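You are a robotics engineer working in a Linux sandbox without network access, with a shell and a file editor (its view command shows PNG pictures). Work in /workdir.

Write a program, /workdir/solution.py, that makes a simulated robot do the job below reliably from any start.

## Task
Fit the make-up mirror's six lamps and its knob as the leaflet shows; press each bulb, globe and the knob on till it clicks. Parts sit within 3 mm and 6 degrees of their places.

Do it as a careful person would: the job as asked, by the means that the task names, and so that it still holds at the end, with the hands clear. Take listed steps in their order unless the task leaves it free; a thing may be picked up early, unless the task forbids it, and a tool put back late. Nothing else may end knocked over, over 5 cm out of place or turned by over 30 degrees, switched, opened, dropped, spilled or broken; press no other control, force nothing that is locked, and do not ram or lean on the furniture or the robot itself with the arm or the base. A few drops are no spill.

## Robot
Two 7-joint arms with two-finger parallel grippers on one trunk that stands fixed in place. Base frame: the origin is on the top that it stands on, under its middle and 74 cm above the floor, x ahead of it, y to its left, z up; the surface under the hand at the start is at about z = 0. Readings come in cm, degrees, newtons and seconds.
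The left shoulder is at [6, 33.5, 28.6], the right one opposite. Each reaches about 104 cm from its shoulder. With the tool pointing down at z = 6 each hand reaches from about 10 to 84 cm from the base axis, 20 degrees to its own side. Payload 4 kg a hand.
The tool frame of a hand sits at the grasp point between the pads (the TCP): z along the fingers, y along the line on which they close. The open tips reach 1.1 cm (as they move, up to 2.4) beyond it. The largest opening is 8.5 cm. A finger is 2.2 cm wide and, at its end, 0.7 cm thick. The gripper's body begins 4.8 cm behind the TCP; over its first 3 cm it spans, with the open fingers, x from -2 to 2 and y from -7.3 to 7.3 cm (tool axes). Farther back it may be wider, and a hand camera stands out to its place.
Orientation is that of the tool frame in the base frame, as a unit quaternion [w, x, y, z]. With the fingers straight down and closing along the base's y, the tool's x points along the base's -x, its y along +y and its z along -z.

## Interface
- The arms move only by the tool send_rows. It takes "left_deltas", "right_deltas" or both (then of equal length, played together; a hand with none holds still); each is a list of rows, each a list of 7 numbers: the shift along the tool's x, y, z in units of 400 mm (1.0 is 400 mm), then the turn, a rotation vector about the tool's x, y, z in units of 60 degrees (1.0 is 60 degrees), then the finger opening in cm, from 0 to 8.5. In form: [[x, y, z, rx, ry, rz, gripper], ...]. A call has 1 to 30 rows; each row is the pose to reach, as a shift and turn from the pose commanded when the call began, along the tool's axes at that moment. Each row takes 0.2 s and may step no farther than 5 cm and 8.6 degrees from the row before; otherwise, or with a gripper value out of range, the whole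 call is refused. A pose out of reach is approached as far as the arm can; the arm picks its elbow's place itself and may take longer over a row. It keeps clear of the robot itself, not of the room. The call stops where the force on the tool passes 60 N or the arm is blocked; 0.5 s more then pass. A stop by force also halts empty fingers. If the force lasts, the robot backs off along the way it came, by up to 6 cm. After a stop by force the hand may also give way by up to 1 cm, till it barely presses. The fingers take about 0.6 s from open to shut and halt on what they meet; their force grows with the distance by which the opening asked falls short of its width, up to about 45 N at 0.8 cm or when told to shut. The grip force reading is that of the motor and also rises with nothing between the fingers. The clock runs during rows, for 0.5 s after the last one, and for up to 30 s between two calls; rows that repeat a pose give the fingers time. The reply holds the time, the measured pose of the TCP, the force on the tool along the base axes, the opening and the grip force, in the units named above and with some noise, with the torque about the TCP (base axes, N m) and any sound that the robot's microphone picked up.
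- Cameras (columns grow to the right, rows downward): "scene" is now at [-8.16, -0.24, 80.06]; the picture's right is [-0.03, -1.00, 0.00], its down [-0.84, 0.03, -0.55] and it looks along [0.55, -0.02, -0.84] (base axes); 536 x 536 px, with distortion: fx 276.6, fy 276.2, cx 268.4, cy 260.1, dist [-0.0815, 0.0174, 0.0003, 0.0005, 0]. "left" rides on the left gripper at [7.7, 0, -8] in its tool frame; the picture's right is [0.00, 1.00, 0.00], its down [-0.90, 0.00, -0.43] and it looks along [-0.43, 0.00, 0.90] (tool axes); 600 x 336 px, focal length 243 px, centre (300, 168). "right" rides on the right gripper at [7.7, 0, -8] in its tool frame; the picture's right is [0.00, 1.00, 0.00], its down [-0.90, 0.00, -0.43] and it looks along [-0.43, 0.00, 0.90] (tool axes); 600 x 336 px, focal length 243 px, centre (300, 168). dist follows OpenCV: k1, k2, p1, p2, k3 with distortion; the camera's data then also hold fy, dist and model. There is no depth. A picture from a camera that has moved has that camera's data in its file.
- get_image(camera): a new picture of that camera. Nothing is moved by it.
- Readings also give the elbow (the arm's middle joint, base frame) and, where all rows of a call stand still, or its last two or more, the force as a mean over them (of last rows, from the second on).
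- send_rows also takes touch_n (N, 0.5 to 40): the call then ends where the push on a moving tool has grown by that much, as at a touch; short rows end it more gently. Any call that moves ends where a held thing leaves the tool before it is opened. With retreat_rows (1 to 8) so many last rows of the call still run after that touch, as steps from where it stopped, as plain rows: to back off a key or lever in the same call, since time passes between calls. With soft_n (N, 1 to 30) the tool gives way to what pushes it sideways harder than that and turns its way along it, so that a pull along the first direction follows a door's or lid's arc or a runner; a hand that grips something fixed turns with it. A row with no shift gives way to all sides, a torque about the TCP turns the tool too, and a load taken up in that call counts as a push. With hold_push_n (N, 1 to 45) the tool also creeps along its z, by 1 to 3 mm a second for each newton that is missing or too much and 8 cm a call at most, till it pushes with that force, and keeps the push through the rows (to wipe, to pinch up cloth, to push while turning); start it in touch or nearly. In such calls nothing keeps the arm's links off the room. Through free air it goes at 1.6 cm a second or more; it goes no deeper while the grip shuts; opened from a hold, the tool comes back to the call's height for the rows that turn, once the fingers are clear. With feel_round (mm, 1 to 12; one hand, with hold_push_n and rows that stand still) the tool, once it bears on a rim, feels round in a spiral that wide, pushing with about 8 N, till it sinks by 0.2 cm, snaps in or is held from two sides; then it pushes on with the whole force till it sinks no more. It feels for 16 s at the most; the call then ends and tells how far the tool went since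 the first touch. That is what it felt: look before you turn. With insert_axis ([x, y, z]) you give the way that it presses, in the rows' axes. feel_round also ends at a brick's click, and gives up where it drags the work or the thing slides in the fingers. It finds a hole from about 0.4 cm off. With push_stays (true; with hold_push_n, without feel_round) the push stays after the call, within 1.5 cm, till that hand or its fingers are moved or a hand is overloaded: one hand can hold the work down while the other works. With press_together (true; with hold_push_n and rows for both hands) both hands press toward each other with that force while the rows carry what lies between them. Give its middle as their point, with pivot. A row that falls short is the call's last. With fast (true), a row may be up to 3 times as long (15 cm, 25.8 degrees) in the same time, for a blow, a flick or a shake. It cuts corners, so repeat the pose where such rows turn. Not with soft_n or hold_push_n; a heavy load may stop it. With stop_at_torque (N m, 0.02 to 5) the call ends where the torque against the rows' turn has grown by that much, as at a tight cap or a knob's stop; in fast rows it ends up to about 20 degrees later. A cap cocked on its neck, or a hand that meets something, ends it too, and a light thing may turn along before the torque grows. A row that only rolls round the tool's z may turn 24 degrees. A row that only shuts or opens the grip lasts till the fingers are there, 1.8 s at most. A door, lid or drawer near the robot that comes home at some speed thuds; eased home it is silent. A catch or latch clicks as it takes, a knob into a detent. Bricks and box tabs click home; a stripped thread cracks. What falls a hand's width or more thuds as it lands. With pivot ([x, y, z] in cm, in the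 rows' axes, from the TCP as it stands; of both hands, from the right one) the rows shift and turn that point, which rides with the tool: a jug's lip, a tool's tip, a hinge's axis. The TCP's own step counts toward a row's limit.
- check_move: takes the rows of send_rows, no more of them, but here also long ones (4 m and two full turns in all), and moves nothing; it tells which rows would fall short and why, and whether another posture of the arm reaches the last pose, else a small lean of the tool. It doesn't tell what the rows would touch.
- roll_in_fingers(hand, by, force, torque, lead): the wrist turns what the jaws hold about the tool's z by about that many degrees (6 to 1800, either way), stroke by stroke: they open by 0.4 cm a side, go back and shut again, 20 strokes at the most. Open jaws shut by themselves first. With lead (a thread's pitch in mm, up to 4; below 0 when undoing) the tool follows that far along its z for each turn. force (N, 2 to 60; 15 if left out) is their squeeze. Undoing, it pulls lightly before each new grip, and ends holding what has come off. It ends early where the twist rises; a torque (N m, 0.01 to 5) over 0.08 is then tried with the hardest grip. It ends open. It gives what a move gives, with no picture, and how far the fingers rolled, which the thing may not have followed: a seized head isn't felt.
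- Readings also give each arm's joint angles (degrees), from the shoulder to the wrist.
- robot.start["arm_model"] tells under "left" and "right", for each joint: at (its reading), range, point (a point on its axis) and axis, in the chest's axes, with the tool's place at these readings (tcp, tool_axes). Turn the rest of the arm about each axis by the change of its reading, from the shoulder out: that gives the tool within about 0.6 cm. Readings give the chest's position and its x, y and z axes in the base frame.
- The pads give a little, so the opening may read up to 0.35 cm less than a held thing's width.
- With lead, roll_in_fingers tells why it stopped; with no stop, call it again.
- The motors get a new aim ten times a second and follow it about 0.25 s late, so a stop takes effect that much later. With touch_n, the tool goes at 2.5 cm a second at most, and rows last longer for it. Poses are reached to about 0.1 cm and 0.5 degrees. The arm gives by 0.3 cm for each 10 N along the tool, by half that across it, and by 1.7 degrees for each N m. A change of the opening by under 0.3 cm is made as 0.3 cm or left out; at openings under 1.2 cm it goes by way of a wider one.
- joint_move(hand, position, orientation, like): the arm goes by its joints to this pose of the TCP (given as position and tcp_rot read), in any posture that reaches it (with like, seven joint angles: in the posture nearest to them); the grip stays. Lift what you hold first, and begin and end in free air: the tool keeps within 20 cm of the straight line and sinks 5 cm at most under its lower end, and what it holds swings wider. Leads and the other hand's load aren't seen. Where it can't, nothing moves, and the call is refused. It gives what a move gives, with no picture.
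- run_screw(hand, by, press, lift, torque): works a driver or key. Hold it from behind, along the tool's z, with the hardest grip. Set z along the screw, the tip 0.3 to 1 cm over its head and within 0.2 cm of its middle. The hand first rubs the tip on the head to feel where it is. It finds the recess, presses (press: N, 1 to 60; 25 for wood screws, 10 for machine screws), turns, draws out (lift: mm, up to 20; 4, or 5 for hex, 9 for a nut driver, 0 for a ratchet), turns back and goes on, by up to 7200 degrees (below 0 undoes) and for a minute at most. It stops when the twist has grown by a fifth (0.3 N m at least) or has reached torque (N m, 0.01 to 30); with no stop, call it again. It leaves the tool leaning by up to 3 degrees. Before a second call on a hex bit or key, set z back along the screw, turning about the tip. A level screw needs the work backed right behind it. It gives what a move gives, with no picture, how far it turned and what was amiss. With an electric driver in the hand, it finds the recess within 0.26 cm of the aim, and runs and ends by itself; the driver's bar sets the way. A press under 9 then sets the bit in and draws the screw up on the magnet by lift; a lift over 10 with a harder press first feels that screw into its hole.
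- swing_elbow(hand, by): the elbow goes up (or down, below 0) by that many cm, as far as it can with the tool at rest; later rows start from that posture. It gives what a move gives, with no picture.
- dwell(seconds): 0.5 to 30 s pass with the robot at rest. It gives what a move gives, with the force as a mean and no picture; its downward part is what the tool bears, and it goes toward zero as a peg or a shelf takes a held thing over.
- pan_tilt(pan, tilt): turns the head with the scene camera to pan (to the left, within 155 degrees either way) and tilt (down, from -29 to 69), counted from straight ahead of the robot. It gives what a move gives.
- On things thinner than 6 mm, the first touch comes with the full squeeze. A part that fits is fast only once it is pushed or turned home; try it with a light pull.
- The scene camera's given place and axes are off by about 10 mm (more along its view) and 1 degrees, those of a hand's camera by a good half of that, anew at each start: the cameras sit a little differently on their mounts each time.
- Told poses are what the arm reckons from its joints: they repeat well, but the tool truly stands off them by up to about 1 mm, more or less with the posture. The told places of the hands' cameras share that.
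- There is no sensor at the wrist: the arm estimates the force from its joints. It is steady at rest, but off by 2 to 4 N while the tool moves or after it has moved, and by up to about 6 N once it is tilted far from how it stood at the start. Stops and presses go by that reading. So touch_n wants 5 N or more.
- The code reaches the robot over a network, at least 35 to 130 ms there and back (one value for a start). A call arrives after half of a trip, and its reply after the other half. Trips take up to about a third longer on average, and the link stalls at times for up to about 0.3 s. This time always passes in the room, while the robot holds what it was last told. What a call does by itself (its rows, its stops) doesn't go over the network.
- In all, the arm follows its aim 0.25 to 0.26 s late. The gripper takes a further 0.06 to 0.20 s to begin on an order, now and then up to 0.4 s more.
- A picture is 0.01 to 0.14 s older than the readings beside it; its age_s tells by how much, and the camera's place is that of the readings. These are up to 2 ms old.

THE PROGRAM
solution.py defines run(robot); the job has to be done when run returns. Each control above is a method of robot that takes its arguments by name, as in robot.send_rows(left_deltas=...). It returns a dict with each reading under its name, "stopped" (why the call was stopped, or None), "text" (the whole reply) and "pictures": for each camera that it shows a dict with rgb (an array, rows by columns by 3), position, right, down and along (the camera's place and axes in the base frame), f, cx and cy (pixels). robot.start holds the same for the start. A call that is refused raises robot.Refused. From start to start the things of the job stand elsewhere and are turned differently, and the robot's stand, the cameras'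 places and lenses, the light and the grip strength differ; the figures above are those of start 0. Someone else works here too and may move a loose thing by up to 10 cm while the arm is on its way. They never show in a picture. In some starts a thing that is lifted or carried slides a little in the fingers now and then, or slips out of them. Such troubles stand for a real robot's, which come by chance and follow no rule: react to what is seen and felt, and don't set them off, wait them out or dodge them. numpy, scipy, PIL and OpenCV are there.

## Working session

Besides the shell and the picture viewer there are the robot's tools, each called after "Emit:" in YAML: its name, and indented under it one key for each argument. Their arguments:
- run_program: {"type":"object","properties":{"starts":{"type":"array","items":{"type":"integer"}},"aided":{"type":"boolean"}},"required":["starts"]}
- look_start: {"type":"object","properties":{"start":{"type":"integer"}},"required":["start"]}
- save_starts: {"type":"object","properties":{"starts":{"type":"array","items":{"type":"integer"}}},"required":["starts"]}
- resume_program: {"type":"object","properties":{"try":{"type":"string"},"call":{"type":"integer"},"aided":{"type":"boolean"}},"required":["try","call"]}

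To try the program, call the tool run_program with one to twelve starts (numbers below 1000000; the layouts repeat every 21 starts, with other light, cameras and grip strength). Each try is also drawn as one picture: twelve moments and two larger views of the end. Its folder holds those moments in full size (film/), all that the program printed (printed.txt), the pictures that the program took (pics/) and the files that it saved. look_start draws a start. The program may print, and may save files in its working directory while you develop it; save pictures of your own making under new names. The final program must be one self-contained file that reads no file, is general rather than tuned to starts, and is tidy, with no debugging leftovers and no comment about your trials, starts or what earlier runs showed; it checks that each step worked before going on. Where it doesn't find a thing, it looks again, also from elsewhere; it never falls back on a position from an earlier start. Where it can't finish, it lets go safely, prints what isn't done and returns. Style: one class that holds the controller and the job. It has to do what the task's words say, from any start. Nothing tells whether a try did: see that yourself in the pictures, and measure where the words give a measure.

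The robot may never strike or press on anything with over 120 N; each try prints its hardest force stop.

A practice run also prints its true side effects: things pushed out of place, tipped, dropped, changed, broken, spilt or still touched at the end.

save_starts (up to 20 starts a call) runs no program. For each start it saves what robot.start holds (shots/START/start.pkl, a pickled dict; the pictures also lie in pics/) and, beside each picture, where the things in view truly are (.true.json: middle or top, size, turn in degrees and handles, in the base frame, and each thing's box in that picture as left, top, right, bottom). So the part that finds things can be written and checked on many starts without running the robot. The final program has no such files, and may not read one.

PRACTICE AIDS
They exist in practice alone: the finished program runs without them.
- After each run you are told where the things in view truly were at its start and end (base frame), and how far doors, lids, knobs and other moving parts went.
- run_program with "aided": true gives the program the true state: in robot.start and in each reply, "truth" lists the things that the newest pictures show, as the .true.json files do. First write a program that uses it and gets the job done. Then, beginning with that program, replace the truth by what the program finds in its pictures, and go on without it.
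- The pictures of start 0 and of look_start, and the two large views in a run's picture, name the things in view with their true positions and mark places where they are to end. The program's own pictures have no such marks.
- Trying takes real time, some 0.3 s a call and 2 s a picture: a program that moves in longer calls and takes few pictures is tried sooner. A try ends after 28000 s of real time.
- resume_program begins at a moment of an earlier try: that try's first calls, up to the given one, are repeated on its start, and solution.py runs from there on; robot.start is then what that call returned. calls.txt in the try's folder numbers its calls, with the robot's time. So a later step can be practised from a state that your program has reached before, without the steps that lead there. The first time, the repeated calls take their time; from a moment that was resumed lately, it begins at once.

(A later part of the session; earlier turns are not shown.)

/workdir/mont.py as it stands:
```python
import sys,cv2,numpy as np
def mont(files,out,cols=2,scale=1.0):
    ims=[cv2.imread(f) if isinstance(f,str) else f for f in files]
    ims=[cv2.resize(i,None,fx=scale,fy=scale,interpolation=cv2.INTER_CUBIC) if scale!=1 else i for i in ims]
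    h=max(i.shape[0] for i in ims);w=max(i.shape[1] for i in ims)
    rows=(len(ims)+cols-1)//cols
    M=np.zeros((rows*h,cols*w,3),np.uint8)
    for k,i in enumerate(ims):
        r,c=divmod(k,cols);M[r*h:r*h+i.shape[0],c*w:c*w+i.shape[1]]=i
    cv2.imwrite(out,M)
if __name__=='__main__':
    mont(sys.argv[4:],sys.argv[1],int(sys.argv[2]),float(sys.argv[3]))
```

View /workdir/v/a.png

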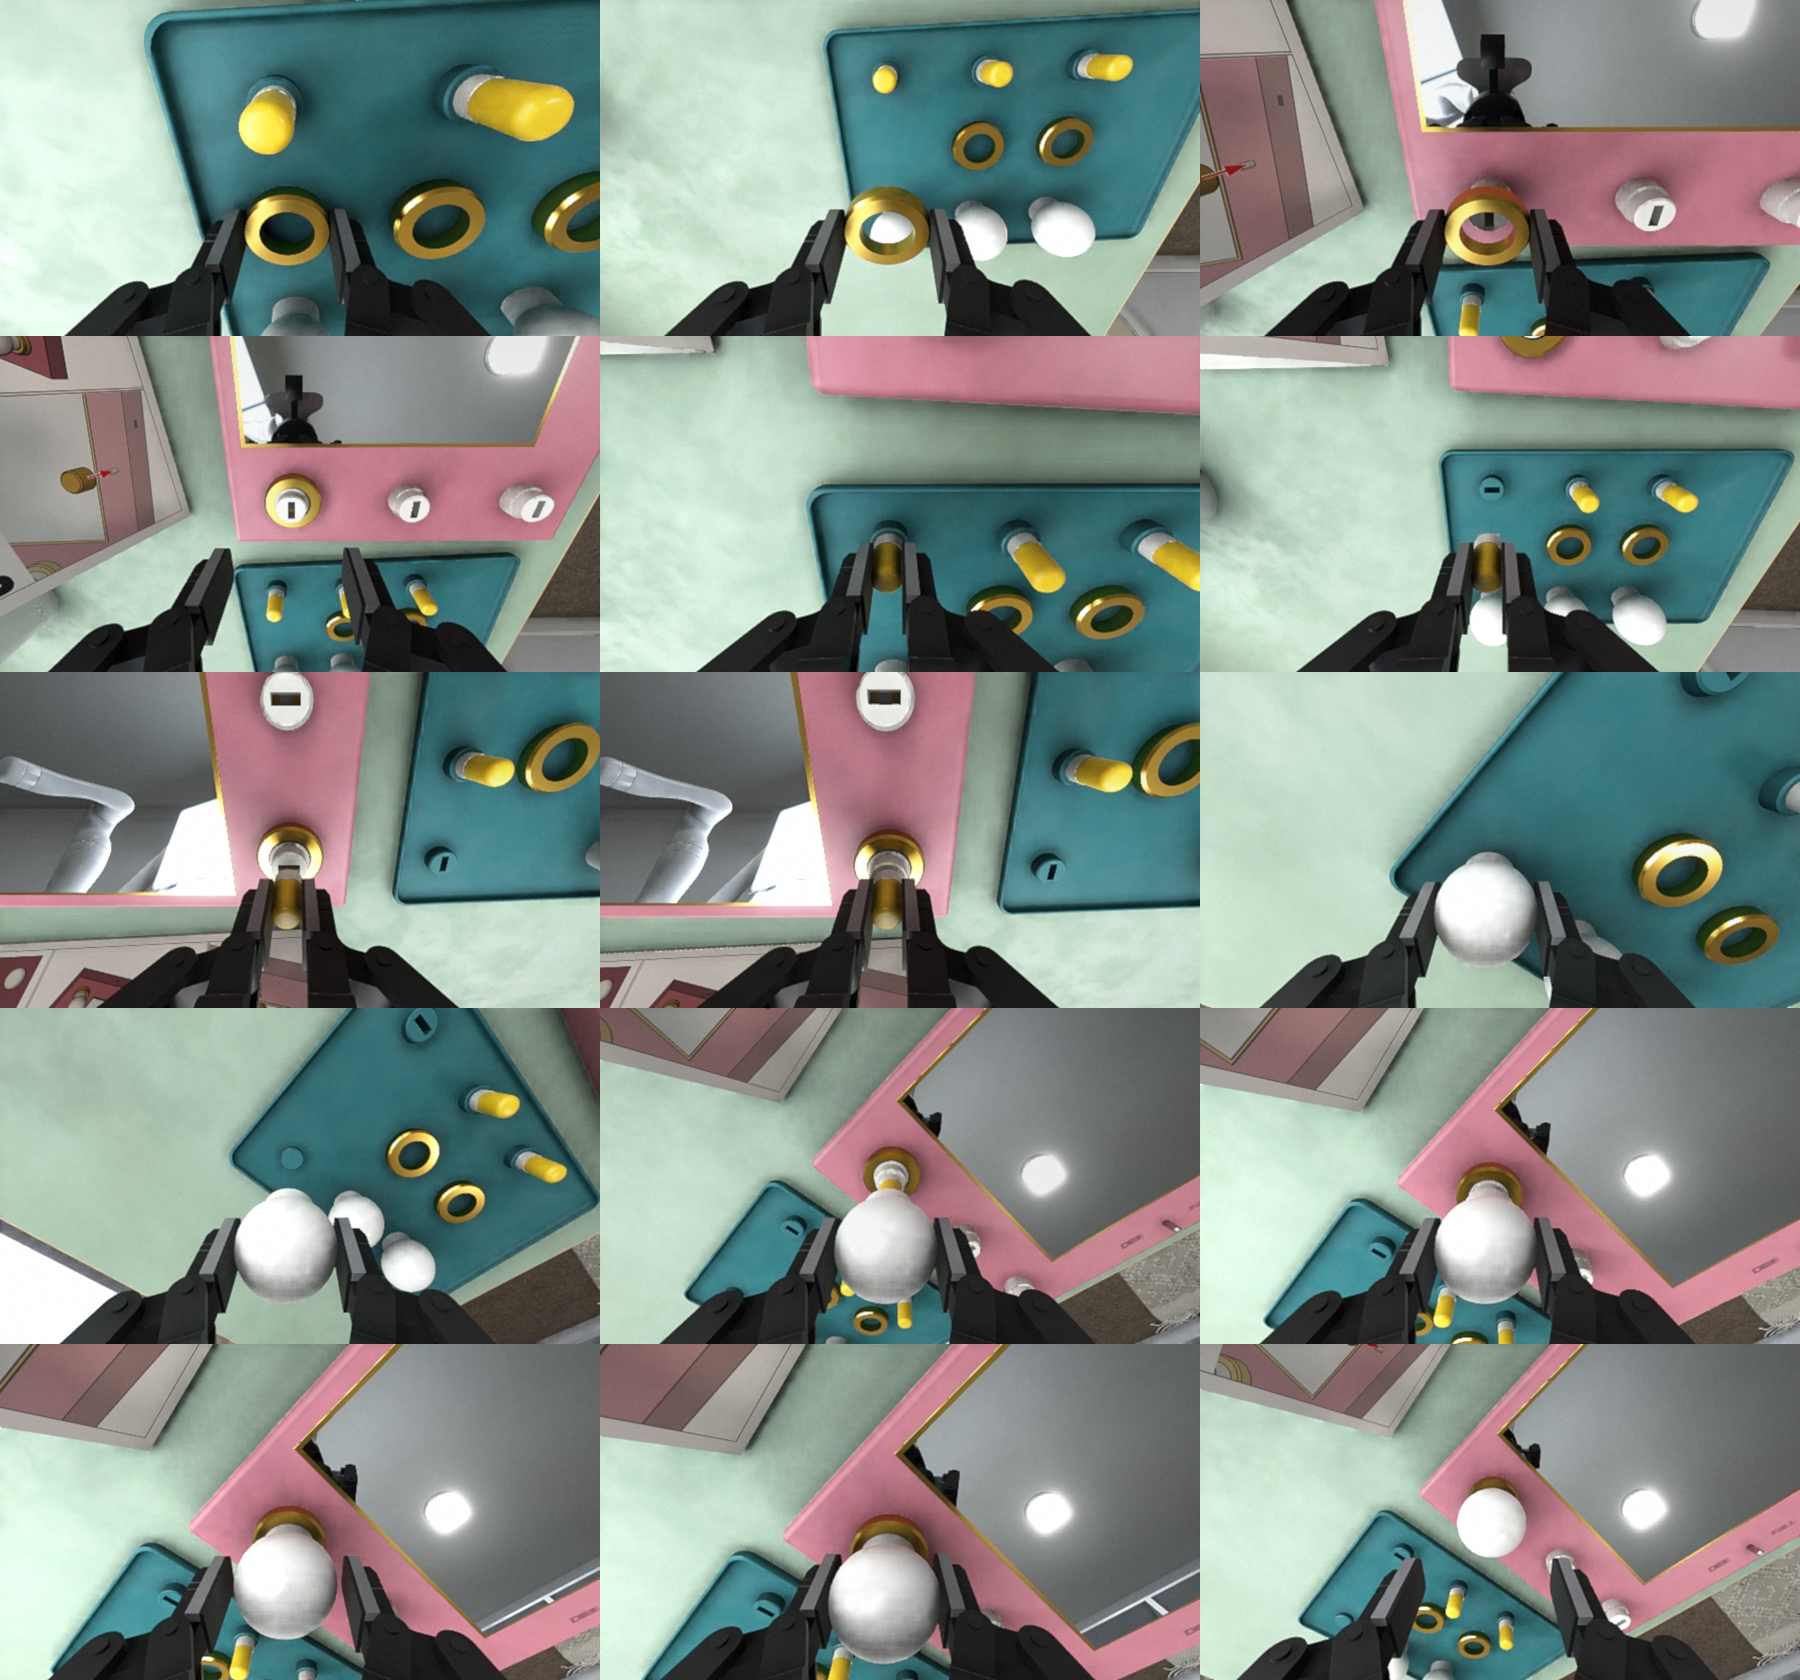

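```bash
cd /workdir; cat > base.py <<'E'
import numpy as np, cv2, pickle
from scipy.spatial.transform import Rotation as Rot
np.set_printoptions(precision=2,suppress=True,linewidth=200)
DOWN=np.diag([-1.,1.,-1.])
def rz(a): return Rot.from_euler('z',a,degrees=True).as_matrix()
def ry(a): return Rot.from_euler('y',a,degrees=True).as_matrix()
def rx(a): return Rot.from_euler('x',a,degrees=True).as_matrix()
class B:
    def __init__(s,robot):
        s.r=robot; s.last=robot.start; s.g={'left':8.5,'right':8.5}; s.cmd={h:s.pose(h) for h in s.g}
    def pose(s,h):
        q=s.last[h+'_tcp_rot']
        return np.array(s.last[h+'_position'],float),Rot.from_quat([q[1],q[2],q[3],q[0]]).as_matrix()
    def go(s,h,p=None,R=None,g=None,step=3.5,ang=8,hold=0,v=False,**k):
        p0,R0=s.cmd[h]
        p=p0 if p is None else np.array(p,float); R=R0 if R is None else R
        if g is not None: s.g[h]=g
        d=R0.T@(p-p0); w=Rot.from_matrix(R0.T@R).as_rotvec(degrees=True)
        n=int(max(1,np.ceil(np.linalg.norm(d)/step),np.ceil(np.linalg.norm(w)/ang)))
        if n+hold>30:
            s.go(h,(p+p0)/2,R0@Rot.from_rotvec(w/2,degrees=True).as_matrix(),g,step,ang,0,v,**k)
            return s.last if s.last['stopped'] else s.go(h,p,R,g,step,ang,hold,v,**k)
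        rows=[[*(d*i/n/40),*(w*i/n/60),s.g[h]] for i in range(1,n+1)]
        rows+=[rows[-1]]*hold
        rows=[[float(v) for v in r] for r in rows]
        s.last=s.r.send_rows(**{h+'_deltas':rows},**k)
        p1,R1=s.pose(h)
        s.cmd[h]=(p,R)
        if s.last['stopped']:
            u=p-p0; s.cmd[h]=(p0+u*((p1-p0)@u)/(u@u) if u@u>0 else p1,R if np.linalg.norm(w)<.1 else R1)
        e=np.linalg.norm(p1-p); re=Rot.from_matrix(R1.T@R).magnitude()*57.3
        if v or s.last['stopped'] or e>0.2 or re>1 or 'heard' in s.last['text']:
            print('go',h,p,'->',p1,'re %.2f'%re,'F',s.last[h+'_wrist_force'],'w',s.last[h+'_gripper_width'],s.last[h+'_gripper_force'],'t',s.last['t'],s.say())
        return s.last
    def pic(s,c):
        r=s.r.get_image(camera=c); return r['pictures'][c]
    def say(s):
        return ' | '.join(l for l in s.last['text'].split('\n') if not l.startswith(('left_','right_','chest','head','t:','left joints','right joints'))).replace("the force on the tool changed by as much as was asked; the commanded pose now lies on the row's line, as far along as the tool got",'TOUCH')
    def push(s,h,n=5,**k):
        s.last=s.r.send_rows(**{h+'_deltas':[[0,0,0,0,0,0,s.g[h]]]*n},**k)
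        print('push',k,s.last[h+'_position'],s.last[h+'_wrist_force'],s.last[h+'_gripper_width'],'t',s.last['t'],s.say())
        s.cmd[h]=(s.pose(h)[0],s.cmd[h][1])
    def truth(s,name,xy,c='right'):
        T=s.r.get_image(camera=c)['truth']
        print('   TRUE',[(t['centre'],t['yaw'],t['tilt'],t['foot_top_z']) for t in T if name in t['name'] and np.linalg.norm(np.array(t['centre'][:2])-xy[:2])<3.5])
    def pick(s,h,xy,z,R,g0,g1,up=13):
        s.go(h,[*xy,up],R,g=g0); s.go(h,[*xy,z],R,step=2); s.go(h,g=g1,hold=2,v=True); s.go(h,[*xy,up])
E
cat base.py > solution.py; cat >> solution.py <<'E'
def run(robot):
    b=B(robot); h='right'
    robot.pan_tilt(pan=0,tilt=-20); robot.get_image(camera='scene')
    b.go('left',[40,55,15],rz(90)@DOWN); b.pic('left')
    R=rz(-90)@DOWN
    S=np.array([47,-19.7])
    print('COLLAR')
    b.pick(h,[43.9,-37.5],2.9,R,5.6,3.9)
    for d in ((0,.1),(0,.15),(0,.22),(0,.3),(0,.4)):
        b.go(h,[*(S+d),8.0]); print(d); b.go(h,[*(S+d),5.4],step=0.3,touch_n=6,v=True); b.go(h,[*(S+d),8.0])
    b.truth('collar',S)
    b.go(h,[*S,8]); b.go(h,[*S,5.4],step=0.3,touch_n=6,v=True); b.go(h,g=5.6); b.go(h,[*S,13]); b.truth('collar',S)
    print('BULB')
    b.pick(h,[43.6,-31.3],5.2,rz(-87)@DOWN,3.0,0)
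    for d,a in (((0,0),0),((.05,0),0),((.1,0),0),((.15,0),0),((.2,0),0),((-.1,0),0),((-.15,0),0),((-.2,0),0),((0,.1),0),((0,.15),0),((0,.2),0),((0,-.15),0),((0,0),6),((0,0),12),((0,0),20),((0,0),30)):
        b.go(h,[*(S+d),10.3],rz(-180+a)@DOWN); print(d,a); b.go(h,[*(S+d),8.6],step=0.2,touch_n=6,v=True); b.go(h,[*(S+d),10.3])
    b.truth('bulb',S)
    d=(0.25,0.1); b.go(h,[*(S+d),10.3],rz(-180)@DOWN);b.go(h,[*(S+d),8.6],step=0.2,touch_n=6,v=True)
    b.push(h,hold_push_n=10,feel_round=4); b.truth('bulb',S)
    b.go(h,g=3,v=True); b.go(h,[*S,13],v=True); b.truth('bulb',S)
    b.cmd[h]=b.pose(h)
    b.go(h,[*S,11.5],g=0); b.go(h,[*S,10],step=0.2,touch_n=6,v=True)
    p=b.cmd[h][0].copy()
    for i in range(1,9):
        b.go(h,p-[0,0,0.2*i],v=True)
        if 'heard' in b.last['text']: break
    b.go(h,[*S,14],v=True); b.truth('bulb',S)
    print('GLOBE')
    R1=rz(-180)@DOWN
    b.pick(h,[44.3,-44.9],5.0,R1,6.4,4.2,16)
    for d in ((0,0),(.1,0),(.2,0),(.3,0),(0,.1),(0,.2),(0,.3)):
        b.go(h,[*(S+d),16]) if d==(0,0) else 0
        b.go(h,[*(S+d),10.5]); print(d); b.go(h,[*(S+d),8.4],step=0.25,touch_n=6,v=True); b.go(h,[*(S+d),10.5])
    b.go(h,[*S,10.5]); b.go(h,[*S,8.4],step=0.25,touch_n=6,v=True); b.truth('globe',S)
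    b.go(h,g=6.4); b.go(h,[*S,14]); b.go(h,[*S,12.8],g=0); b.go(h,[*S,11],step=0.2,touch_n=6,v=True)
    p=b.cmd[h][0].copy()
    for i in range(1,9):
        b.go(h,p-[0,0,0.2*i],v=True)
        if 'heard' in b.last['text']: break
    b.go(h,[*S,16],v=True); b.truth('globe',S)
    b.go(h,[45,-40,20]); b.pic(h)
    print('KNOB'); h='left'
    b.pick(h,[58,25.5],3.3,rz(90)@DOWN,4,0,14)
    K=np.array([58.55,-6]); b.go(h,[*K,14])
    for d in ((0,0),(.1,0),(.2,0),(-.1,0),(-.2,0),(0,.1),(0,.2),(0,-.1),(0,-.2)):
        b.go(h,[*(K+d),7.7]); print(d); b.go(h,[*(K+d),5.8],step=0.2,touch_n=6,v=True); b.go(h,[*(K+d),7.7])
    b.go(h,[*K,7.7]); b.go(h,[*K,5.8],step=0.2,touch_n=6,v=True); b.truth('knob',K,h)
    b.go(h,g=4); b.go(h,[*K,9]); b.go(h,g=0);b.go(h,[*K,6.8],step=0.2,touch_n=6,v=True)
    p=b.cmd[h][0].copy()
    for i in range(1,9):
        b.go(h,p-[0,0,0.2*i],v=True)
        if 'heard' in b.last['text']: break
    b.go(h,[*K,14],v=True); b.truth('knob',K,h)
E
cat > last.sh <<'E'
cat $(ls -d /workdir/runs/* | tail -1)/printed.txt | cut -c1-${1:-330}
E
chmod +x last.sh
```

```text
(no output)
```

Emit:
run_program:
  starts: [0]
  aided: true

```text
start 0: the program ran to its end; ended at 231 s after 194 calls; force stops 0; side effects: none; picture: runs/009_start0/film.png
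truly, at the start (base frame, cm): lamp collar middle [36.4, -37.9, 1.0], turned 93.0 degrees; lamp collar middle [43.9, -37.5, 1.0], turned 93.0 degrees; lamp collar middle [51.4, -37.1, 1.0], turned 93.0 degrees; lamp collar middle [36.5, 25.5, 1.0], turned 90.0 degrees; lamp collar middle [45.4, 41.3, 0.5], turned -136.0 degrees; lamp collar middle [51.5, 25.5, 1.0], turned 90.0 degrees; plug-in bulb middle [36.1, -31.7, 2.6], turned -177.0 degrees; opal globe middle [36.8, -45.3, 3.2], turned 93.0 degrees; plug-in bulb middle [43.6, -31.3, 2.6], turned -177.0 degrees; opal globe middle [44.3, -44.9, 3.2], turned 93.0 degrees; plug-in bulb middle [51.1, -30.9, 2.6], turned -177.0 degrees; opal globe middle [51.8, -44.5, 3.2], turned 93.0 degrees; plug-in bulb middle [29.1, 27.0, 0.8], turned 75.0 degrees; opal globe middle [37.2, 42.5, 2.7], turned -60.0 degrees; plug-in bulb middle [56.7, 18.5, 1.3], turned -172.0 degrees; opal globe middle [44.6, 26.5, 3.2], turned -81.0 degrees
truly, at the end (base frame, cm): lamp collar middle [36.4, -37.9, 1.0], turned 93.0 degrees; lamp collar middle [47.0, -19.7, 3.7], turned 101.0 degrees; lamp collar middle [51.4, -37.1, 1.0], turned 93.0 degrees; plug-in bulb middle [36.1, -31.7, 2.6], turned -177.0 degrees; opal globe middle [36.8, -45.3, 3.2], turned 93.0 degrees; opal globe middle [47.0, -19.7, 6.9], turned 99.0 degrees; plug-in bulb middle [51.1, -30.9, 2.6], turned -177.0 degrees; opal globe middle [51.7, -44.5, 3.2], turned 93.0 degrees; mirror frame middle [47.0, -6.0, 2.6], turned 90.0 degrees; teal tray middle [46.9, -38.4, 0.8], turned 93.0 degrees; purple tray middle [47.0, 26.5, 0.8], turned 90.0 degrees; mirror leaflet middle [17.3, -2.3, 13.3], turned 94.0 degrees
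4.  ] -> [58.5  -6.01 13.79] re 0.26 F [0.2, 0.9, -1.2] w 0.0 30.4 t 181.9 
(0, 0)
go left [58.55 -6.    5.8 ] -> [58.48 -6.01  6.78] re 0.11 F [-2.0, -1.0, -0.3] w 0.0 30.6 t 184.9 stopped in row 7 (left hand): TOUCH
(0.1, 0)
go left [58.65 -6.    5.8 ] -> [58.59 -6.    6.76] re 0.11 F [1.7, 0.9, 0.3] w 0.0 30.2 t 188.5 stopped in row 8 (left hand): TOUCH
(0.2, 0)
go left [58.75 -6.    5.8 ] -> [58.67 -6.02  6.78] re 0.11 F [-0.1, -0.4, -0.2] w 0.0 30.6 t 192.1 stopped in row 8 (left hand): TOUCH
(-0.1, 0)
go left [58.45 -6.    5.8 ] -> [58.31 -6.02  6.77] re 0.11 F [1.0, 0.0, 0.4] w 0.0 31.1 t 195.8 stopped in row 8 (left hand): TOUCH
(-0.2, 0)
go left [58.35 -6.    5.8 ] -> [58.21 -5.96  6.79] re 0.11 F [-0.5, 1.3, -1.2] w 0.0 30.6 t 199.4 stopped in row 8 (left hand): TOUCH
(0, 0.1)
go left [58.55 -5.9   5.8 ] -> [58.45 -5.91  6.78] re 0.11 F [-0.2, 1.9, -1.2] w 0.0 31.0 t 203.2 stopped in row 9 (left hand): TOUCH
(0, 0.2)
go left [58.55 -5.8   5.8 ] -> [58.41 -5.77  6.78] re 0.11 F [-0.8, -0.3, 0.4] w 0.0 30.8 t 206.8 stopped in row 8 (left hand): TOUCH
(0, -0.1)
go left [58.55 -6.1   5.8 ] -> [58.47 -6.08  6.77] re 0.11 F [1.6, 0.1, 0.4] w 0.0 30.2 t 210.5 stopped in row 8 (left hand): TOUCH
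(0, -0.2)
go left [58.55 -6.2   5.8 ] -> [58.47 -6.19  6.79] re 0.11 F [-0.9, 0.1, 0.3] w 0.0 30.8 t 214.1 stopped in row 8 (left hand): TOUCH
go left [58.55 -6.    5.8 ] -> [58.46 -6.01  6.77] re 0.11 F [0.0, 0.0, -0.4] w 0.0 30.5 t 217.8 stopped in row 8 (left hand): TOUCH
   TRUE []
go left [58.55 -6.    6.8 ] -> [58.46 -5.99  6.81] re 0.16 F [0.7, 1.3, -1.4] w 0.0 36.2 t 223.7 
go left [58.55 -6.    6.6 ] -> [58.46 -5.99  6.79] re 0.00 F [0.3, 1.7, 1.2] w 0.0 36.2 t 224.4 
go left [58.55 -6.    6.4 ] -> [58.46 -5.99  6.79] re 0.00 F [-0.9, 2.7, 4.3] w 0.0 36.4 t 225.2 
go left [58.55 -6.    6.2 ] -> [58.46 -5.99  6.79] re 0.00 F [-2.0, 3.5, 7.2] w 0.0 35.8 t 225.9 
go left [58.55 -6.    6.  ] -> [58.46 -5.99  6.79] re 0.00 F [-3.2, 4.4, 10.1] w 0.0 35.9 t 226.7 
go left [58.55 -6.    5.8 ] -> [58.47 -5.99  6.78] re 0.11 F [-4.3, 5.2, 12.9] w 0.0 35.1 t 227.4 
go left [58.55 -6.    5.6 ] -> [58.47 -6.    6.78] re 0.11 F [-5.5, 6.1, 15.8] w 0.0 34.8 t 228.1 
go left [58.55 -6.    5.4 ] -> [58.47 -6.    6.78] re 0.11 F [-6.6, 7.0, 18.7] w 0.0 34.6 t 228.9 
go left [58.55 -6.    5.2 ] -> [58.47 -6.    6.78] re 0.11 F [-7.7, 7.9, 21.5] w 0.0 35.2 t 229.6 
go left [58.55 -6.   14.  ] -> [58.45 -5.97 13.96] re 0.00 F [-0.3, 0.7, -3.3] w 0.0 35.9 t 230.8 
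   TRUE []
```

```bash
cd /workdir; ./last.sh
```

```text
COLLAR
go right [ 43.9 -37.5   2.9] -> [ 43.95 -37.49   2.9 ] re 0.16 F [2.3, 0.6, 0.9] w 4.4 21.4 t 11.7 
(0, 0.1)
go right [ 47.  -19.6   5.4] -> [ 47.08 -19.64   5.59] re 0.16 F [-0.3, 0.2, 6.7] w 4.4 21.6 t 16.9 
(0, 0.15)
go right [ 47.   -19.55   5.4 ] -> [ 47.04 -19.59   6.53] re 0.16 F [1.8, -0.5, 0.4] w 4.4 22.0 t 20.4 stopped in row 8 (right hand): TOUCH
(0, 0.22)
go right [ 47.   -19.48   5.4 ] -> [ 46.99 -19.48   6.52] re 0.16 F [2.2, 0.2, 0.9] w 4.4 21.6 t 23.9 stopped in row 7 (right hand): TOUCH
(0, 0.3)
go right [ 47.  -19.4   5.4] -> [ 47.03 -19.41   6.49] re 0.00 F [2.5, 0.7, 1.2] w 4.36 20.2 t 27.3 stopped in row 7 (right hand): TOUCH
(0, 0.4)
go right [ 47.  -19.3   5.4] -> [ 46.99 -19.46   6.42] re 0.16 F [2.4, -3.0, -0.1] w 4.36 20.4 t 30.9 stopped in row 8 (right hand): TOUCH
   TRUE [([47.0, -19.3, 6.2], 99.0, 10, [5.3, 7.0])]
go right [ 47.  -19.7   5.4] -> [ 47.08 -19.71   6.77] re 0.16 F [2.2, 1.0, 2.2] w 4.36 19.5 t 34.3 stopped in row 6 (right hand): TOUCH
   TRUE [([47.0, -19.7, 3.7], 101.0, 0, [3.2, 4.2])]
BULB
go right [ 43.6 -31.3   5.2] -> [ 43.62 -31.25   5.25] re 0.18 F [1.2, 0.1, 1.0] w 1.56 45.0 t 40.3 
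(0, 0) 0
go right [ 47.  -19.7   8.6] -> [ 47.06 -19.72   9.09] re 0.23 F [3.3, -0.4, 3.2] w 1.56 45.1 t 46.8 stopped in row 9 (right hand): TOUCH
(0.05, 0) 0
go right [ 47.05 -19.7    8.6 ] -> [ 47.04 -19.7    9.07] re 0.23 F [2.6, 0.6, 2.3] w 1.56 44.8 t 50.5 stopped in row 8 (right hand): TOUCH
(0.1, 0) 0
go right [ 47.1 -19.7   8.6] -> [ 47.11 -19.71   9.06] re 0.23 F [2.7, 0.0, 1.6] w 1.56 44.1 t 54.2 stopped in row 8 (right hand): TOUCH
(0.15, 0) 0
go right [ 47.15 -19.7    8.6 ] -> [ 47.1  -19.69   9.07] re 0.26 F [1.1, 1.0, 2.5] w 1.56 44.8 t 58.0 stopped in row 9 (right hand): TOUCH
(0.2, 0) 0
go right [ 47.2 -19.7   8.6] -> [ 47.13 -19.73   9.06] re 0.26 F [1.5, -0.8, 2.5] w 1.56 45.2 t 61.7 stopped in row 8 (right hand): TOUCH
(-0.1, 0) 0
go right [ 46.9 -19.7   8.6] -> [ 47.03 -19.71   9.1 ] re 0.51 F [3.2, -0.8, 2.5] w 1.56 45.4 t 65.6 stopped in row 9 (right hand): TOUCH
(-0.15, 0) 0
go right [ 46.85 -19.7    8.6 ] -> [ 46.99 -19.73   9.09] re 0.41 F [3.2, 0.7, 2.3] w 1.56 44.9 t 69.5 stopped in row 9 (right hand): TOUCH
(-0.2, 0) 0
go right [ 46.8 -19.7   8.6] -> [ 46.98 -19.71   9.11] re 0.26 F [4.7, -0.1, 2.0] w 1.56 44.5 t 73.3 stopped in row 9 (right hand): TOUCH
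(0, 0.1) 0
go right [ 47.  -19.6   8.6] -> [ 47.01 -19.63   9.7 ] re 0.20 F [1.4, -1.4, 3.0] w 1.56 44.6 t 76.7 stopped in row 6 (right hand): TOUCH
(0, 0.15) 0
go right [ 47.   -19.55   8.6 ] -> [ 47.06 -19.59   9.74] re 0.28 F [1.6, 0.0, 1.0] w 1.56 44.8 t 79.9 stopped in row 5 (right hand): TOUCH
(0, 0.2) 0
go right [ 47.  -19.5   8.6] -> [ 47.   -19.53   9.83] re 0.23 F [2.1, 1.4, 2.2] w 1.56 44.3 t 82.9 stopped in row 5 (right hand): TOUCH
(0, -0.15) 0
go right [ 47.   -19.85   8.6 ] -> [ 46.98 -19.76   9.1 ] re 0.26 F [1.8, 1.4, 2.7] w 1.56 44.8 t 86.7 stopped in row 9 (right hand): TOUCH
(0, 0) 6
go right [ 47.  -19.7   8.6] -> [ 46.97 -19.73   9.66] re 0.19 F [1.9, 0.7, 1.6] w 1.56 45.4 t 89.9 stopped in row 6 (right hand): TOUCH
(0, 0) 12
go right [ 47.  -19.7   8.6] -> [ 47.05 -19.7    9.82] re 0.21 F [1.0, 1.2, 1.7] w 1.56 44.9 t 93.0 stopped in row 5 (right hand): TOUCH
(0, 0) 20
go right [ 47.  -19.7   8.6] -> [ 47.08 -19.69   9.85] re 0.18 F [1.9, 0.4, 1.9] w 1.56 44.9 t 96.5 stopped in row 6 (right hand): TOUCH
(0, 0) 30
go right [ 47.  -19.7   8.6] -> [ 47.05 -19.66   9.83] re 0.33 F [2.9, 0.0, 1.4] w 1.56 44.7 t 99.7 stopped in row 5 (right hand): TOUCH
   TRUE [([47.0, -19.7, 7.6], 119.0, 3, [5.7, 9.6])]
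go right [ 47.25 -19.6    8.6 ] -> [ 47.26 -19.58   9.83] re 0.20 F [1.2, 0.4, 2.5] w 1.56 45.0 t 103.5 stopped in row 5 (right hand): TOUCH
push {'hold_push_n': 10, 'feel_round': 4} [46.98, -19.66, 9.06] [2.0, -1.1, 2.6] 1.56 t 109.4 the right tool went since the first touch: [-0.29, -0.1, -0.76] | stopped in row 5 (right hand): it sank and bears again, or is held from two sides; the commanded pose is now the measured one
   TRUE [([46.9, -19.7, 6.4], 90.0, 4, [4.4, 8.4])]
go right [ 46.98 -19.66   9.06] -> [ 46.97 -19.66   9.04] re 0.56 F [0.9, 0.0, 1.5] w 3.0 0.0 t 110.8 
go right [ 47.  -19.7  13. ] -> [ 46.96 -19.73  12.97] re 0.53 F [0.6, 0.5, -0.3] w 3.0 0.1 t 111.8 
   TRUE [([47.0, -19.7, 6.4], 89.0, 0, [4.4, 8.3])]
go right [ 47.  -19.7  10. ] -> [ 47.05 -19.61  10.75] re 0.00 F [1.1, -1.5, 1.5] w 0.0 34.6 t 115.0 stopped in row 7 (right hand): TOUCH
go right [ 47.   -19.7   10.55] -> [ 47.08 -19.65  10.74] re 0.11 F [0.7, 0.3, 5.5] w 0.0 34.9 t 115.8 
go right [ 47.   -19.7   10.35] -> [ 47.07 -19.62  10.73] re 0.16 F [1.4, -0.6, 9.7] w 0.0 34.8 t 116.5 
go right [ 47.   -19.7   10.15] -> [ 47.09 -19.63  10.73] re 0.16 F [-0.1, 0.3, 13.5] w 0.0 34.8 t 117.3 
go right [ 47.   -19.7    9.95] -> [ 47.11 -19.58  10.71] re 0.16 F [-0.9, -0.6, 17.5] w 0.0 35.1 t 118.0 
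go right [ 47.   -19.7    9.75] -> [ 47.14 -19.6   10.71] re 0.26 F [-2.0, -0.1, 21.7] w 0.0 35.0 t 118.8 
go right [ 47.   -19.7    9.55] -> [ 47.21 -19.59  10.7 ] re 0.32 F [-2.7, 0.3, 25.0] w 0.0 35.0 t 119.5 
go right [ 47.   -19.7    9.35] -> [ 47.26 -19.58  10.68] re 0.41 F [-2.8, -1.3, 29.6] w 0.0 34.5 t 120.3 
go right [ 47.   -19.7    9.15] -> [ 47.18 -19.59  10.63] re 0.34 F [-3.5, -1.0, 31.6] w 0.0 35.2 t 121.0 heard: snap
go right [ 47.  -19.7  14. ] -> [ 47.01 -19.68  13.99] re 0.11 F [1.5, 1.4, -1.0] w 0.0 35.5 t 122.1 
   TRUE [([47.0, -19.7, 6.3], 89.0, 0, [4.3, 8.2])]
GLOBE
go right [ 44.3 -44.9   5. ] -> [ 44.26 -44.9    4.97] re 0.28 F [1.6, 1.4, 0.7] w 4.84 26.0 t 127.8 
(0, 0)
go right [ 47.  -19.7   8.4] -> [ 47.09 -19.67   9.51] re 0.28 F [1.7, 0.8, 0.1] w 4.84 26.0 t 134.5 stopped in row 7 (right hand): TOUCH
(0.1, 0)
go right [ 47.1 -19.7   8.4] -> [ 47.16 -19.66   9.45] re 0.28 F [1.6, 0.5, -0.2] w 4.8 24.3 t 138.0 stopped in row 7 (right hand): TOUCH
(0.2, 0)
go right [ 47.2 -19.7   8.4] -> [ 47.21 -19.72   8.89] re 0.28 F [2.9, 0.6, 1.8] w 4.8 24.6 t 141.9 stopped in row 9 (right hand): TOUCH
(0.3, 0)
go right [ 47.3 -19.7   8.4] -> [ 47.33 -19.71   8.93] re 0.28 F [0.7, -0.1, 1.6] w 4.8 24.3 t 145.7 stopped in row 9 (right hand): TOUCH
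(0, 0.1)
go right [ 47.  -19.6   8.4] -> [ 47.02 -19.57   9.7 ] re 0.28 F [0.8, 0.4, 1.6] w 4.8 24.2 t 148.9 stopped in row 6 (right hand): TOUCH
(0, 0.2)
go right [ 47.  -19.5   8.4] -> [ 46.99 -19.47   9.72] re 0.28 F [1.9, 0.7, 2.1] w 4.8 23.8 t 152.1 stopped in row 6 (right hand): TOUCH
(0, 0.3)
go right [ 47.  -19.4   8.4] -> [ 47.05 -19.42   9.71] re 0.28 F [1.6, -1.0, 3.0] w 4.8 24.6 t 155.2 stopped in row 5 (right hand): TOUCH
go right [ 47.  -19.7   8.4] -> [ 47.05 -19.72   8.77] re 0.28 F [3.2, -0.5, 3.7] w 4.8 24.2 t 159.1 stopped in row 9 (right hand): TOUCH
   TRUE [([47.0, -19.7, 7.1], 99.0, 2, [4.3, 9.8])]
go right [ 47.  -19.7  11. ] -> [ 47.03 -19.7   12.14] re 0.28 F [1.3, 0.9, 3.0] w 0.0 36.4 t 164.0 stopped in row 6 (right hand): TOUCH
go right [ 47.   -19.7   11.94] -> [ 47.05 -19.7   12.13] re 0.26 F [0.2, 0.4, 6.5] w 0.0 35.1 t 164.7 
go right [ 47.   -19.7   11.74] -> [ 47.08 -19.69  12.13] re 0.26 F [-1.0, 0.1, 10.7] w 0.0 34.6 t 165.5 
go right [ 47.   -19.7   11.54] -> [ 47.07 -19.69  12.12] re 0.38 F [-1.0, -0.2, 14.5] w 0.0 35.1 t 166.2 
go right [ 47.   -19.7   11.34] -> [ 47.11 -19.69  12.09] re 0.38 F [-1.4, -1.5, 17.6] w 0.0 34.9 t 167.0 
go right [ 47.   -19.7   11.14] -> [ 47.16 -19.66  12.07] re 0.43 F [-1.9, -1.4, 20.5] w 0.0 34.7 t 167.7 
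go right [ 47.   -19.7   10.94] -> [ 47.21 -19.62  12.04] re 0.43 F [-1.8, -1.3, 24.2] w 0.0 34.4 t 168.5 
go right [ 47.   -19.7   10.74] -> [ 47.08 -19.68  12.  ] re 0.36 F [-4.9, -1.8, 30.2] w 0.0 34.6 t 169.2 heard: snap
go right [ 47.  -19.7  16. ] -> [ 47.01 -19.65  16.01] re 0.36 F [1.7, 0.4, 0.4] w 0.0 35.9 t 170.2 
   TRUE [([47.0, -19.7, 6.9], 99.0, 0, [4.2, 9.6])]
KNOB
go left [58.  25.5  3.3] -> [57.99 25.51  3.19] re 0.11 F [1.3, -1.3, -0.9] w 0.0 30.4 t 178.0 
go left [58.55 -6.   14.  ] -> [58.5  -6.01 13.79] re 0.26 F [0.2, 0.9, -1.2] w 0.0 30.4 t 181.9 
(0, 0)
go left [58.55 -6.    5.8 ] -> [58.48 -6.01  6.78] re 0.11 F [-2.0, -1.0, -0.3] w 0.0 30.6 t 184.9 stopped in row 7 (left hand): TOUCH
(0.1, 0)
go left [58.65 -6.    5.8 ] -> [58.59 -6.    6.76] re 0.11 F [1.7, 0.9, 0.3] w 0.0 30.2 t 188.5 stopped in row 8 (left hand): TOUCH
(0.2, 0)
go left [58.75 -6.    5.8 ] -> [58.67 -6.02  6.78] re 0.11 F [-0.1, -0.4, -0.2] w 0.0 30.6 t 192.1 stopped in row 8 (left hand): TOUCH
(-0.1, 0)
go left [58.45 -6.    5.8 ] -> [58.31 -6.02  6.77] re 0.11 F [1.0, 0.0, 0.4] w 0.0 31.1 t 195.8 stopped in row 8 (left hand): TOUCH
(-0.2, 0)
go left [58.35 -6.    5.8 ] -> [58.21 -5.96  6.79] re 0.11 F [-0.5, 1.3, -1.2] w 0.0 30.6 t 199.4 stopped in row 8 (left hand): TOUCH
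(0, 0.1)
go left [58.55 -5.9   5.8 ] -> [58.45 -5.91  6.78] re 0.11 F [-0.2, 1.9, -1.2] w 0.0 31.0 t 203.2 stopped in row 9 (left hand): TOUCH
(0, 0.2)
go left [58.55 -5.8   5.8 ] -> [58.41 -5.77  6.78] re 0.11 F [-0.8, -0.3, 0.4] w 0.0 30.8 t 206.8 stopped in row 8 (left hand): TOUCH
(0, -0.1)
go left [58.55 -6.1   5.8 ] -> [58.47 -6.08  6.77] re 0.11 F [1.6, 0.1, 0.4] w 0.0 30.2 t 210.5 stopped in row 8 (left hand): TOUCH
(0, -0.2)
go left [58.55 -6.2   5.8 ] -> [58.47 -6.19  6.79] re 0.11 F [-0.9, 0.1, 0.3] w 0.0 30.8 t 214.1 stopped in row 8 (left hand): TOUCH
go left [58.55 -6.    5.8 ] -> [58.46 -6.01  6.77] re 0.11 F [0.0, 0.0, -0.4] w 0.0 30.5 t 217.8 stopped in row 8 (left hand): TOUCH
   TRUE []
go left [58.55 -6.    6.8 ] -> [58.46 -5.99  6.81] re 0.16 F [0.7, 1.3, -1.4] w 0.0 36.2 t 223.7 
go left [58.55 -6.    6.6 ] -> [58.46 -5.99  6.79] re 0.00 F [0.3, 1.7, 1.2] w 0.0 36.2 t 224.4 
go left [58.55 -6.    6.4 ] -> [58.46 -5.99  6.79] re 0.00 F [-0.9, 2.7, 4.3] w 0.0 36.4 t 225.2 
go left [58.55 -6.    6.2 ] -> [58.46 -5.99  6.79] re 0.00 F [-2.0, 3.5, 7.2] w 0.0 35.8 t 225.9 
go left [58.55 -6.    6.  ] -> [58.46 -5.99  6.79] re 0.00 F [-3.2, 4.4, 10.1] w 0.0 35.9 t 226.7 
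go left [58.55 -6.    5.8 ] -> [58.47 -5.99  6.78] re 0.11 F [-4.3, 5.2, 12.9] w 0.0 35.1 t 227.4 
go left [58.55 -6.    5.6 ] -> [58.47 -6.    6.78] re 0.11 F [-5.5, 6.1, 15.8] w 0.0 34.8 t 228.1 
go left [58.55 -6.    5.4 ] -> [58.47 -6.    6.78] re 0.11 F [-6.6, 7.0, 18.7] w 0.0 34.6 t 228.9 
go left [58.55 -6.    5.2 ] -> [58.47 -6.    6.78] re 0.11 F [-7.7, 7.9, 21.5] w 0.0 35.2 t 229.6 
go left [58.55 -6.   14.  ] -> [58.45 -5.97 13.96] re 0.00 F [-0.3, 0.7, -3.3] w 0.0 35.9 t 230.8 
   TRUE []
```

```bash
cd /workdir; ls runs/009_start0/film runs/009_start0/pics | tr '\n' ' '; python3 - <<'E'
from mont import *
import glob
f=sorted(glob.glob('runs/009_start0/film/*.png'))
ims=[cv2.imread(i) for i in (f[0],f[-4],f[-1])]
print(ims[0].shape)
mont([i[180:330,90:290] for i in ims],'v/a.png',3,3)
E
```

```text
runs/009_start0/film: 00_0s.png 01_15s.png 02_32s.png 03_50s.png 04_67s.png 05_87s.png 06_103s.png 07_122s.png 08_146s.png 09_172s.png 10_203s.png 11_231s.png  runs/009_start0/pics: 000_left.json 000_left.png 000_right.json 000_right.png 000_scene.json 000_scene.png 002_scene.json 002_scene.png 004_left.json 004_left.png 028_right.json 028_right.png 034_right.json 034_right.png 098_right.json 098_right.png 104_right.json 104_right.png 107_right.json 107_right.png 121_right.json 121_right.png 154_right.json 154_right.png 168_right.json 168_right.png 171_right.json 171_right.png 210_left.json 210_left.png 225_left.json 225_left.png (400, 640, 3)
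```

View /workdir/v/a.png

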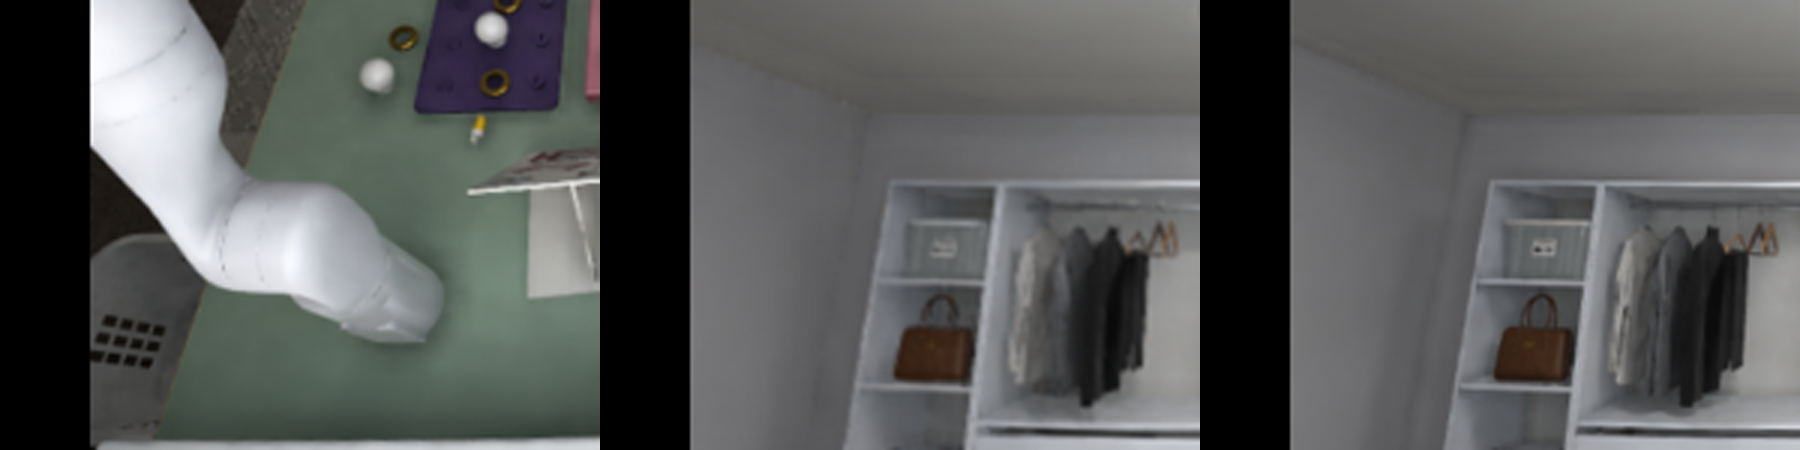

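```bash
cd /workdir; awk '$2>168 && $2<183' runs/009_start0/calls.txt; cat base.py > solution.py; cat >> solution.py <<'E'
def run(robot):
    b=B(robot); h='left'
    b.last=robot.dwell(seconds=0.5); b.cmd={h:b.pose(h) for h in b.g}
    b.go(h,[58,25.5,14],rz(90)@DOWN,g=4); b.truth('knob',np.array([58,25.5]),h)
    b.go(h,[58,25.5,3.3],step=2); b.truth('knob',np.array([58,25.5]),h)
    b.go(h,g=0,hold=2,v=True); b.truth('knob',np.array([58,25.5]),h)
    b.go(h,[58,25.5,14]); b.truth('knob',np.array([58,25.5]),h)
E
```

```text
140 168.5 s send_rows
141 169.2 s send_rows
142 170.2 s send_rows
143 170.2 s get_image
144 172.1 s send_rows
145 172.2 s get_image
146 174.8 s send_rows
147 176.5 s send_rows
148 178.0 s send_rows
149 179.4 s send_rows
150 181.9 s send_rows
151 182.9 s send_rows
```

Emit:
resume_program:
  try: "runs/009_start0"
  call: 145
  aided: true

```text
start 0: the program ran to its end; ended at 181 s after 9 calls; force stops 0; side effects: none; picture: runs/010_start0/film.png
truly, at the start (base frame, cm): lamp collar middle [36.4, -37.9, 1.0], turned 93.0 degrees; lamp collar middle [43.9, -37.5, 1.0], turned 93.0 degrees; lamp collar middle [51.4, -37.1, 1.0], turned 93.0 degrees; lamp collar middle [36.5, 25.5, 1.0], turned 90.0 degrees; lamp collar middle [45.4, 41.3, 0.5], turned -136.0 degrees; lamp collar middle [51.5, 25.5, 1.0], turned 90.0 degrees; plug-in bulb middle [36.1, -31.7, 2.6], turned -177.0 degrees; opal globe middle [36.8, -45.3, 3.2], turned 93.0 degrees; plug-in bulb middle [43.6, -31.3, 2.6], turned -177.0 degrees; opal globe middle [44.3, -44.9, 3.2], turned 93.0 degrees; plug-in bulb middle [51.1, -30.9, 2.6], turned -177.0 degrees; opal globe middle [51.8, -44.5, 3.2], turned 93.0 degrees; plug-in bulb middle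 [29.1, 27.0, 0.8], turned 75.0 degrees; opal globe middle [37.2, 42.5, 2.7], turned -60.0 degrees; plug-in bulb middle [56.7, 18.5, 1.3], turned -172.0 degrees; opal globe middle [44.6, 26.5, 3.2], turned -81.0 degrees
truly, at the end (base frame, cm): lamp collar middle [36.4, -37.9, 1.0], turned 93.0 degrees; lamp collar middle [47.0, -19.7, 3.7], turned 101.0 degrees; lamp collar middle [51.4, -37.1, 1.0], turned 93.0 degrees; lamp collar middle [36.5, 25.5, 1.0], turned 90.0 degrees; lamp collar middle [45.4, 41.3, 0.5], turned -136.0 degrees; lamp collar middle [51.5, 25.5, 1.0], turned 90.0 degrees; plug-in bulb middle [36.1, -31.7, 2.6], turned -177.0 degrees; opal globe middle [36.8, -45.3, 3.2], turned 93.0 degrees; opal globe middle [47.0, -19.7, 6.9], turned 99.0 degrees; plug-in bulb middle [51.1, -30.9, 2.6], turned -177.0 degrees; opal globe middle [51.7, -44.5, 3.2], turned 93.0 degrees; plug-in bulb middle [29.1, 27.0, 0.8], turned 75.0 degrees; opal globe middle [37.2, 42.5, 2.7], turned -60.0 degrees; plug-in bulb middle [56.7, 18.5, 1.3], turned -172.0 degrees; opal globe middle [44.6, 26.5, 3.2], turned -81.0 degrees; plug-in bulb middle [63.3, 22.2, 0.8], turned 11.0 degrees
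   TRUE []
   TRUE []
go left [58.  25.5  3.3] -> [58.04 25.5   3.28] re 0.16 F [-0.6, -0.1, -1.1] w 0.0 30.7 t 179.2 
   TRUE []
   TRUE []
```

```bash
cd /workdir; ./last.sh; python3 mont.py v/a.png 2 1 $(ls $(ls -d runs/* | tail -1)/pics/*left.png | tail -4)
```

```text
   TRUE []
   TRUE []
go left [58.  25.5  3.3] -> [58.04 25.5   3.28] re 0.16 F [-0.6, -0.1, -1.1] w 0.0 30.7 t 179.2 
   TRUE []
   TRUE []
```

View /workdir/v/a.png

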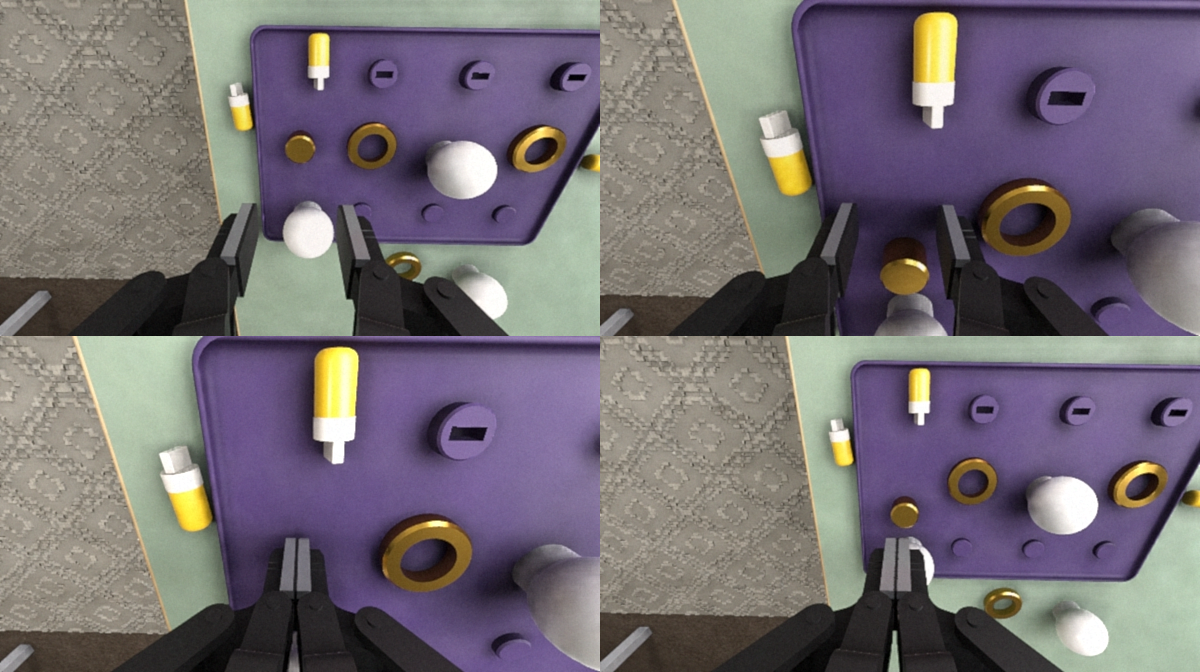

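```bash
cd /workdir; cat base.py > solution.py; cat >> solution.py <<'E'
def run(robot):
    b=B(robot)
    T0=robot.start['truth']
    col=sorted([t for t in T0 if t['name']=='lamp collar' and t['centre'][1]<-10],key=lambda t:t['centre'][0])
    y0=col[1]['centre'][1]+31.5
    data=[]
    def pic(c,tag):
        r=robot.get_image(camera=c); data.append((tag,c,r['pictures'][c],r['truth'],b.pose(c),b.last[c+'_gripper_width']))
    robot.pan_tilt(pan=0,tilt=-25); robot.get_image(camera='scene')
    for h,sg in (('left',1),('right',-1)):
        o='right' if sg>0 else 'left'
        if sg>0: b.go(o,[42,-45,33],rz(-90)@DOWN); b.pic(o)
        b.go(h,[46,y0+sg*10,30],rz(sg*90)@DOWN)
        for yaw,p in ((90,[47,y0+sg*12,20]),(180,[47,y0+sg*8,20]),(270,[47,y0+sg*8,14]),(180,[43,y0+sg*14,12]),(90,[47,y0+sg*17,12])):
            b.go(h,p,rz(sg*yaw)@DOWN); pic(h,'cal')
        for y in (28,40,52):
            b.go(h,[43,y0+sg*y,24],rz(sg*90)@ry(10)@DOWN); pic(h,'survey')
        if sg>0:
            b.go(h,[40,55,30],rz(90)@ry(-40)@DOWN); b.pic(h)
    h='right'
    def find(name,p): 
        c=[t for t in b.last['truth'] if name in t['name']]
        return min(c,key=lambda t:np.linalg.norm(np.array(t['centre'])-p)) if c else None
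    for name,dy,z,g0,g1,yaw in (('collar',-31.5,2.9,5.6,3.7,-90),('bulb',-25.3,5.2,3,0,-90),('globe',-38.9,5,6.4,4.0,-180)):
        b.go(h,[44,y0+dy,14],rz(yaw)@DOWN,g=g0); pic(h,'hover'); b.go(h)
        t=find(name,[44,y0+dy,2]); xy=t['centre'][:2]
        b.go(h,[*xy,14]); b.go(h,[*xy,z],step=1,touch_n=8); pic(h,'at'); b.go(h,g=g1,hold=2,v=True); pic(h,'grip')
        for p in ([*xy,12],[*xy,15],[47,y0-14,15],[56,y0-14,15],[38,y0-14,15],[47,y0-14,14],[*xy,15],[*xy,10]):
            b.go(h,p); P,R=b.pose(h); t=find(name,P)
            if t: print(name,p[2],R.T@(np.array(t['centre'])-P),t['yaw'],t['tilt'],b.last[h+'_gripper_width'],b.last[h+'_gripper_force'],b.last['t'])
            if p[0]==38: pic(h,'held')
        b.go(h,[*xy,z],step=0.4,touch_n=6); b.go(h,g=g0); b.go(h,[*xy,14])
    pickle.dump(data,open('data.pkl','wb'))
E
```

```text
(no output)
```

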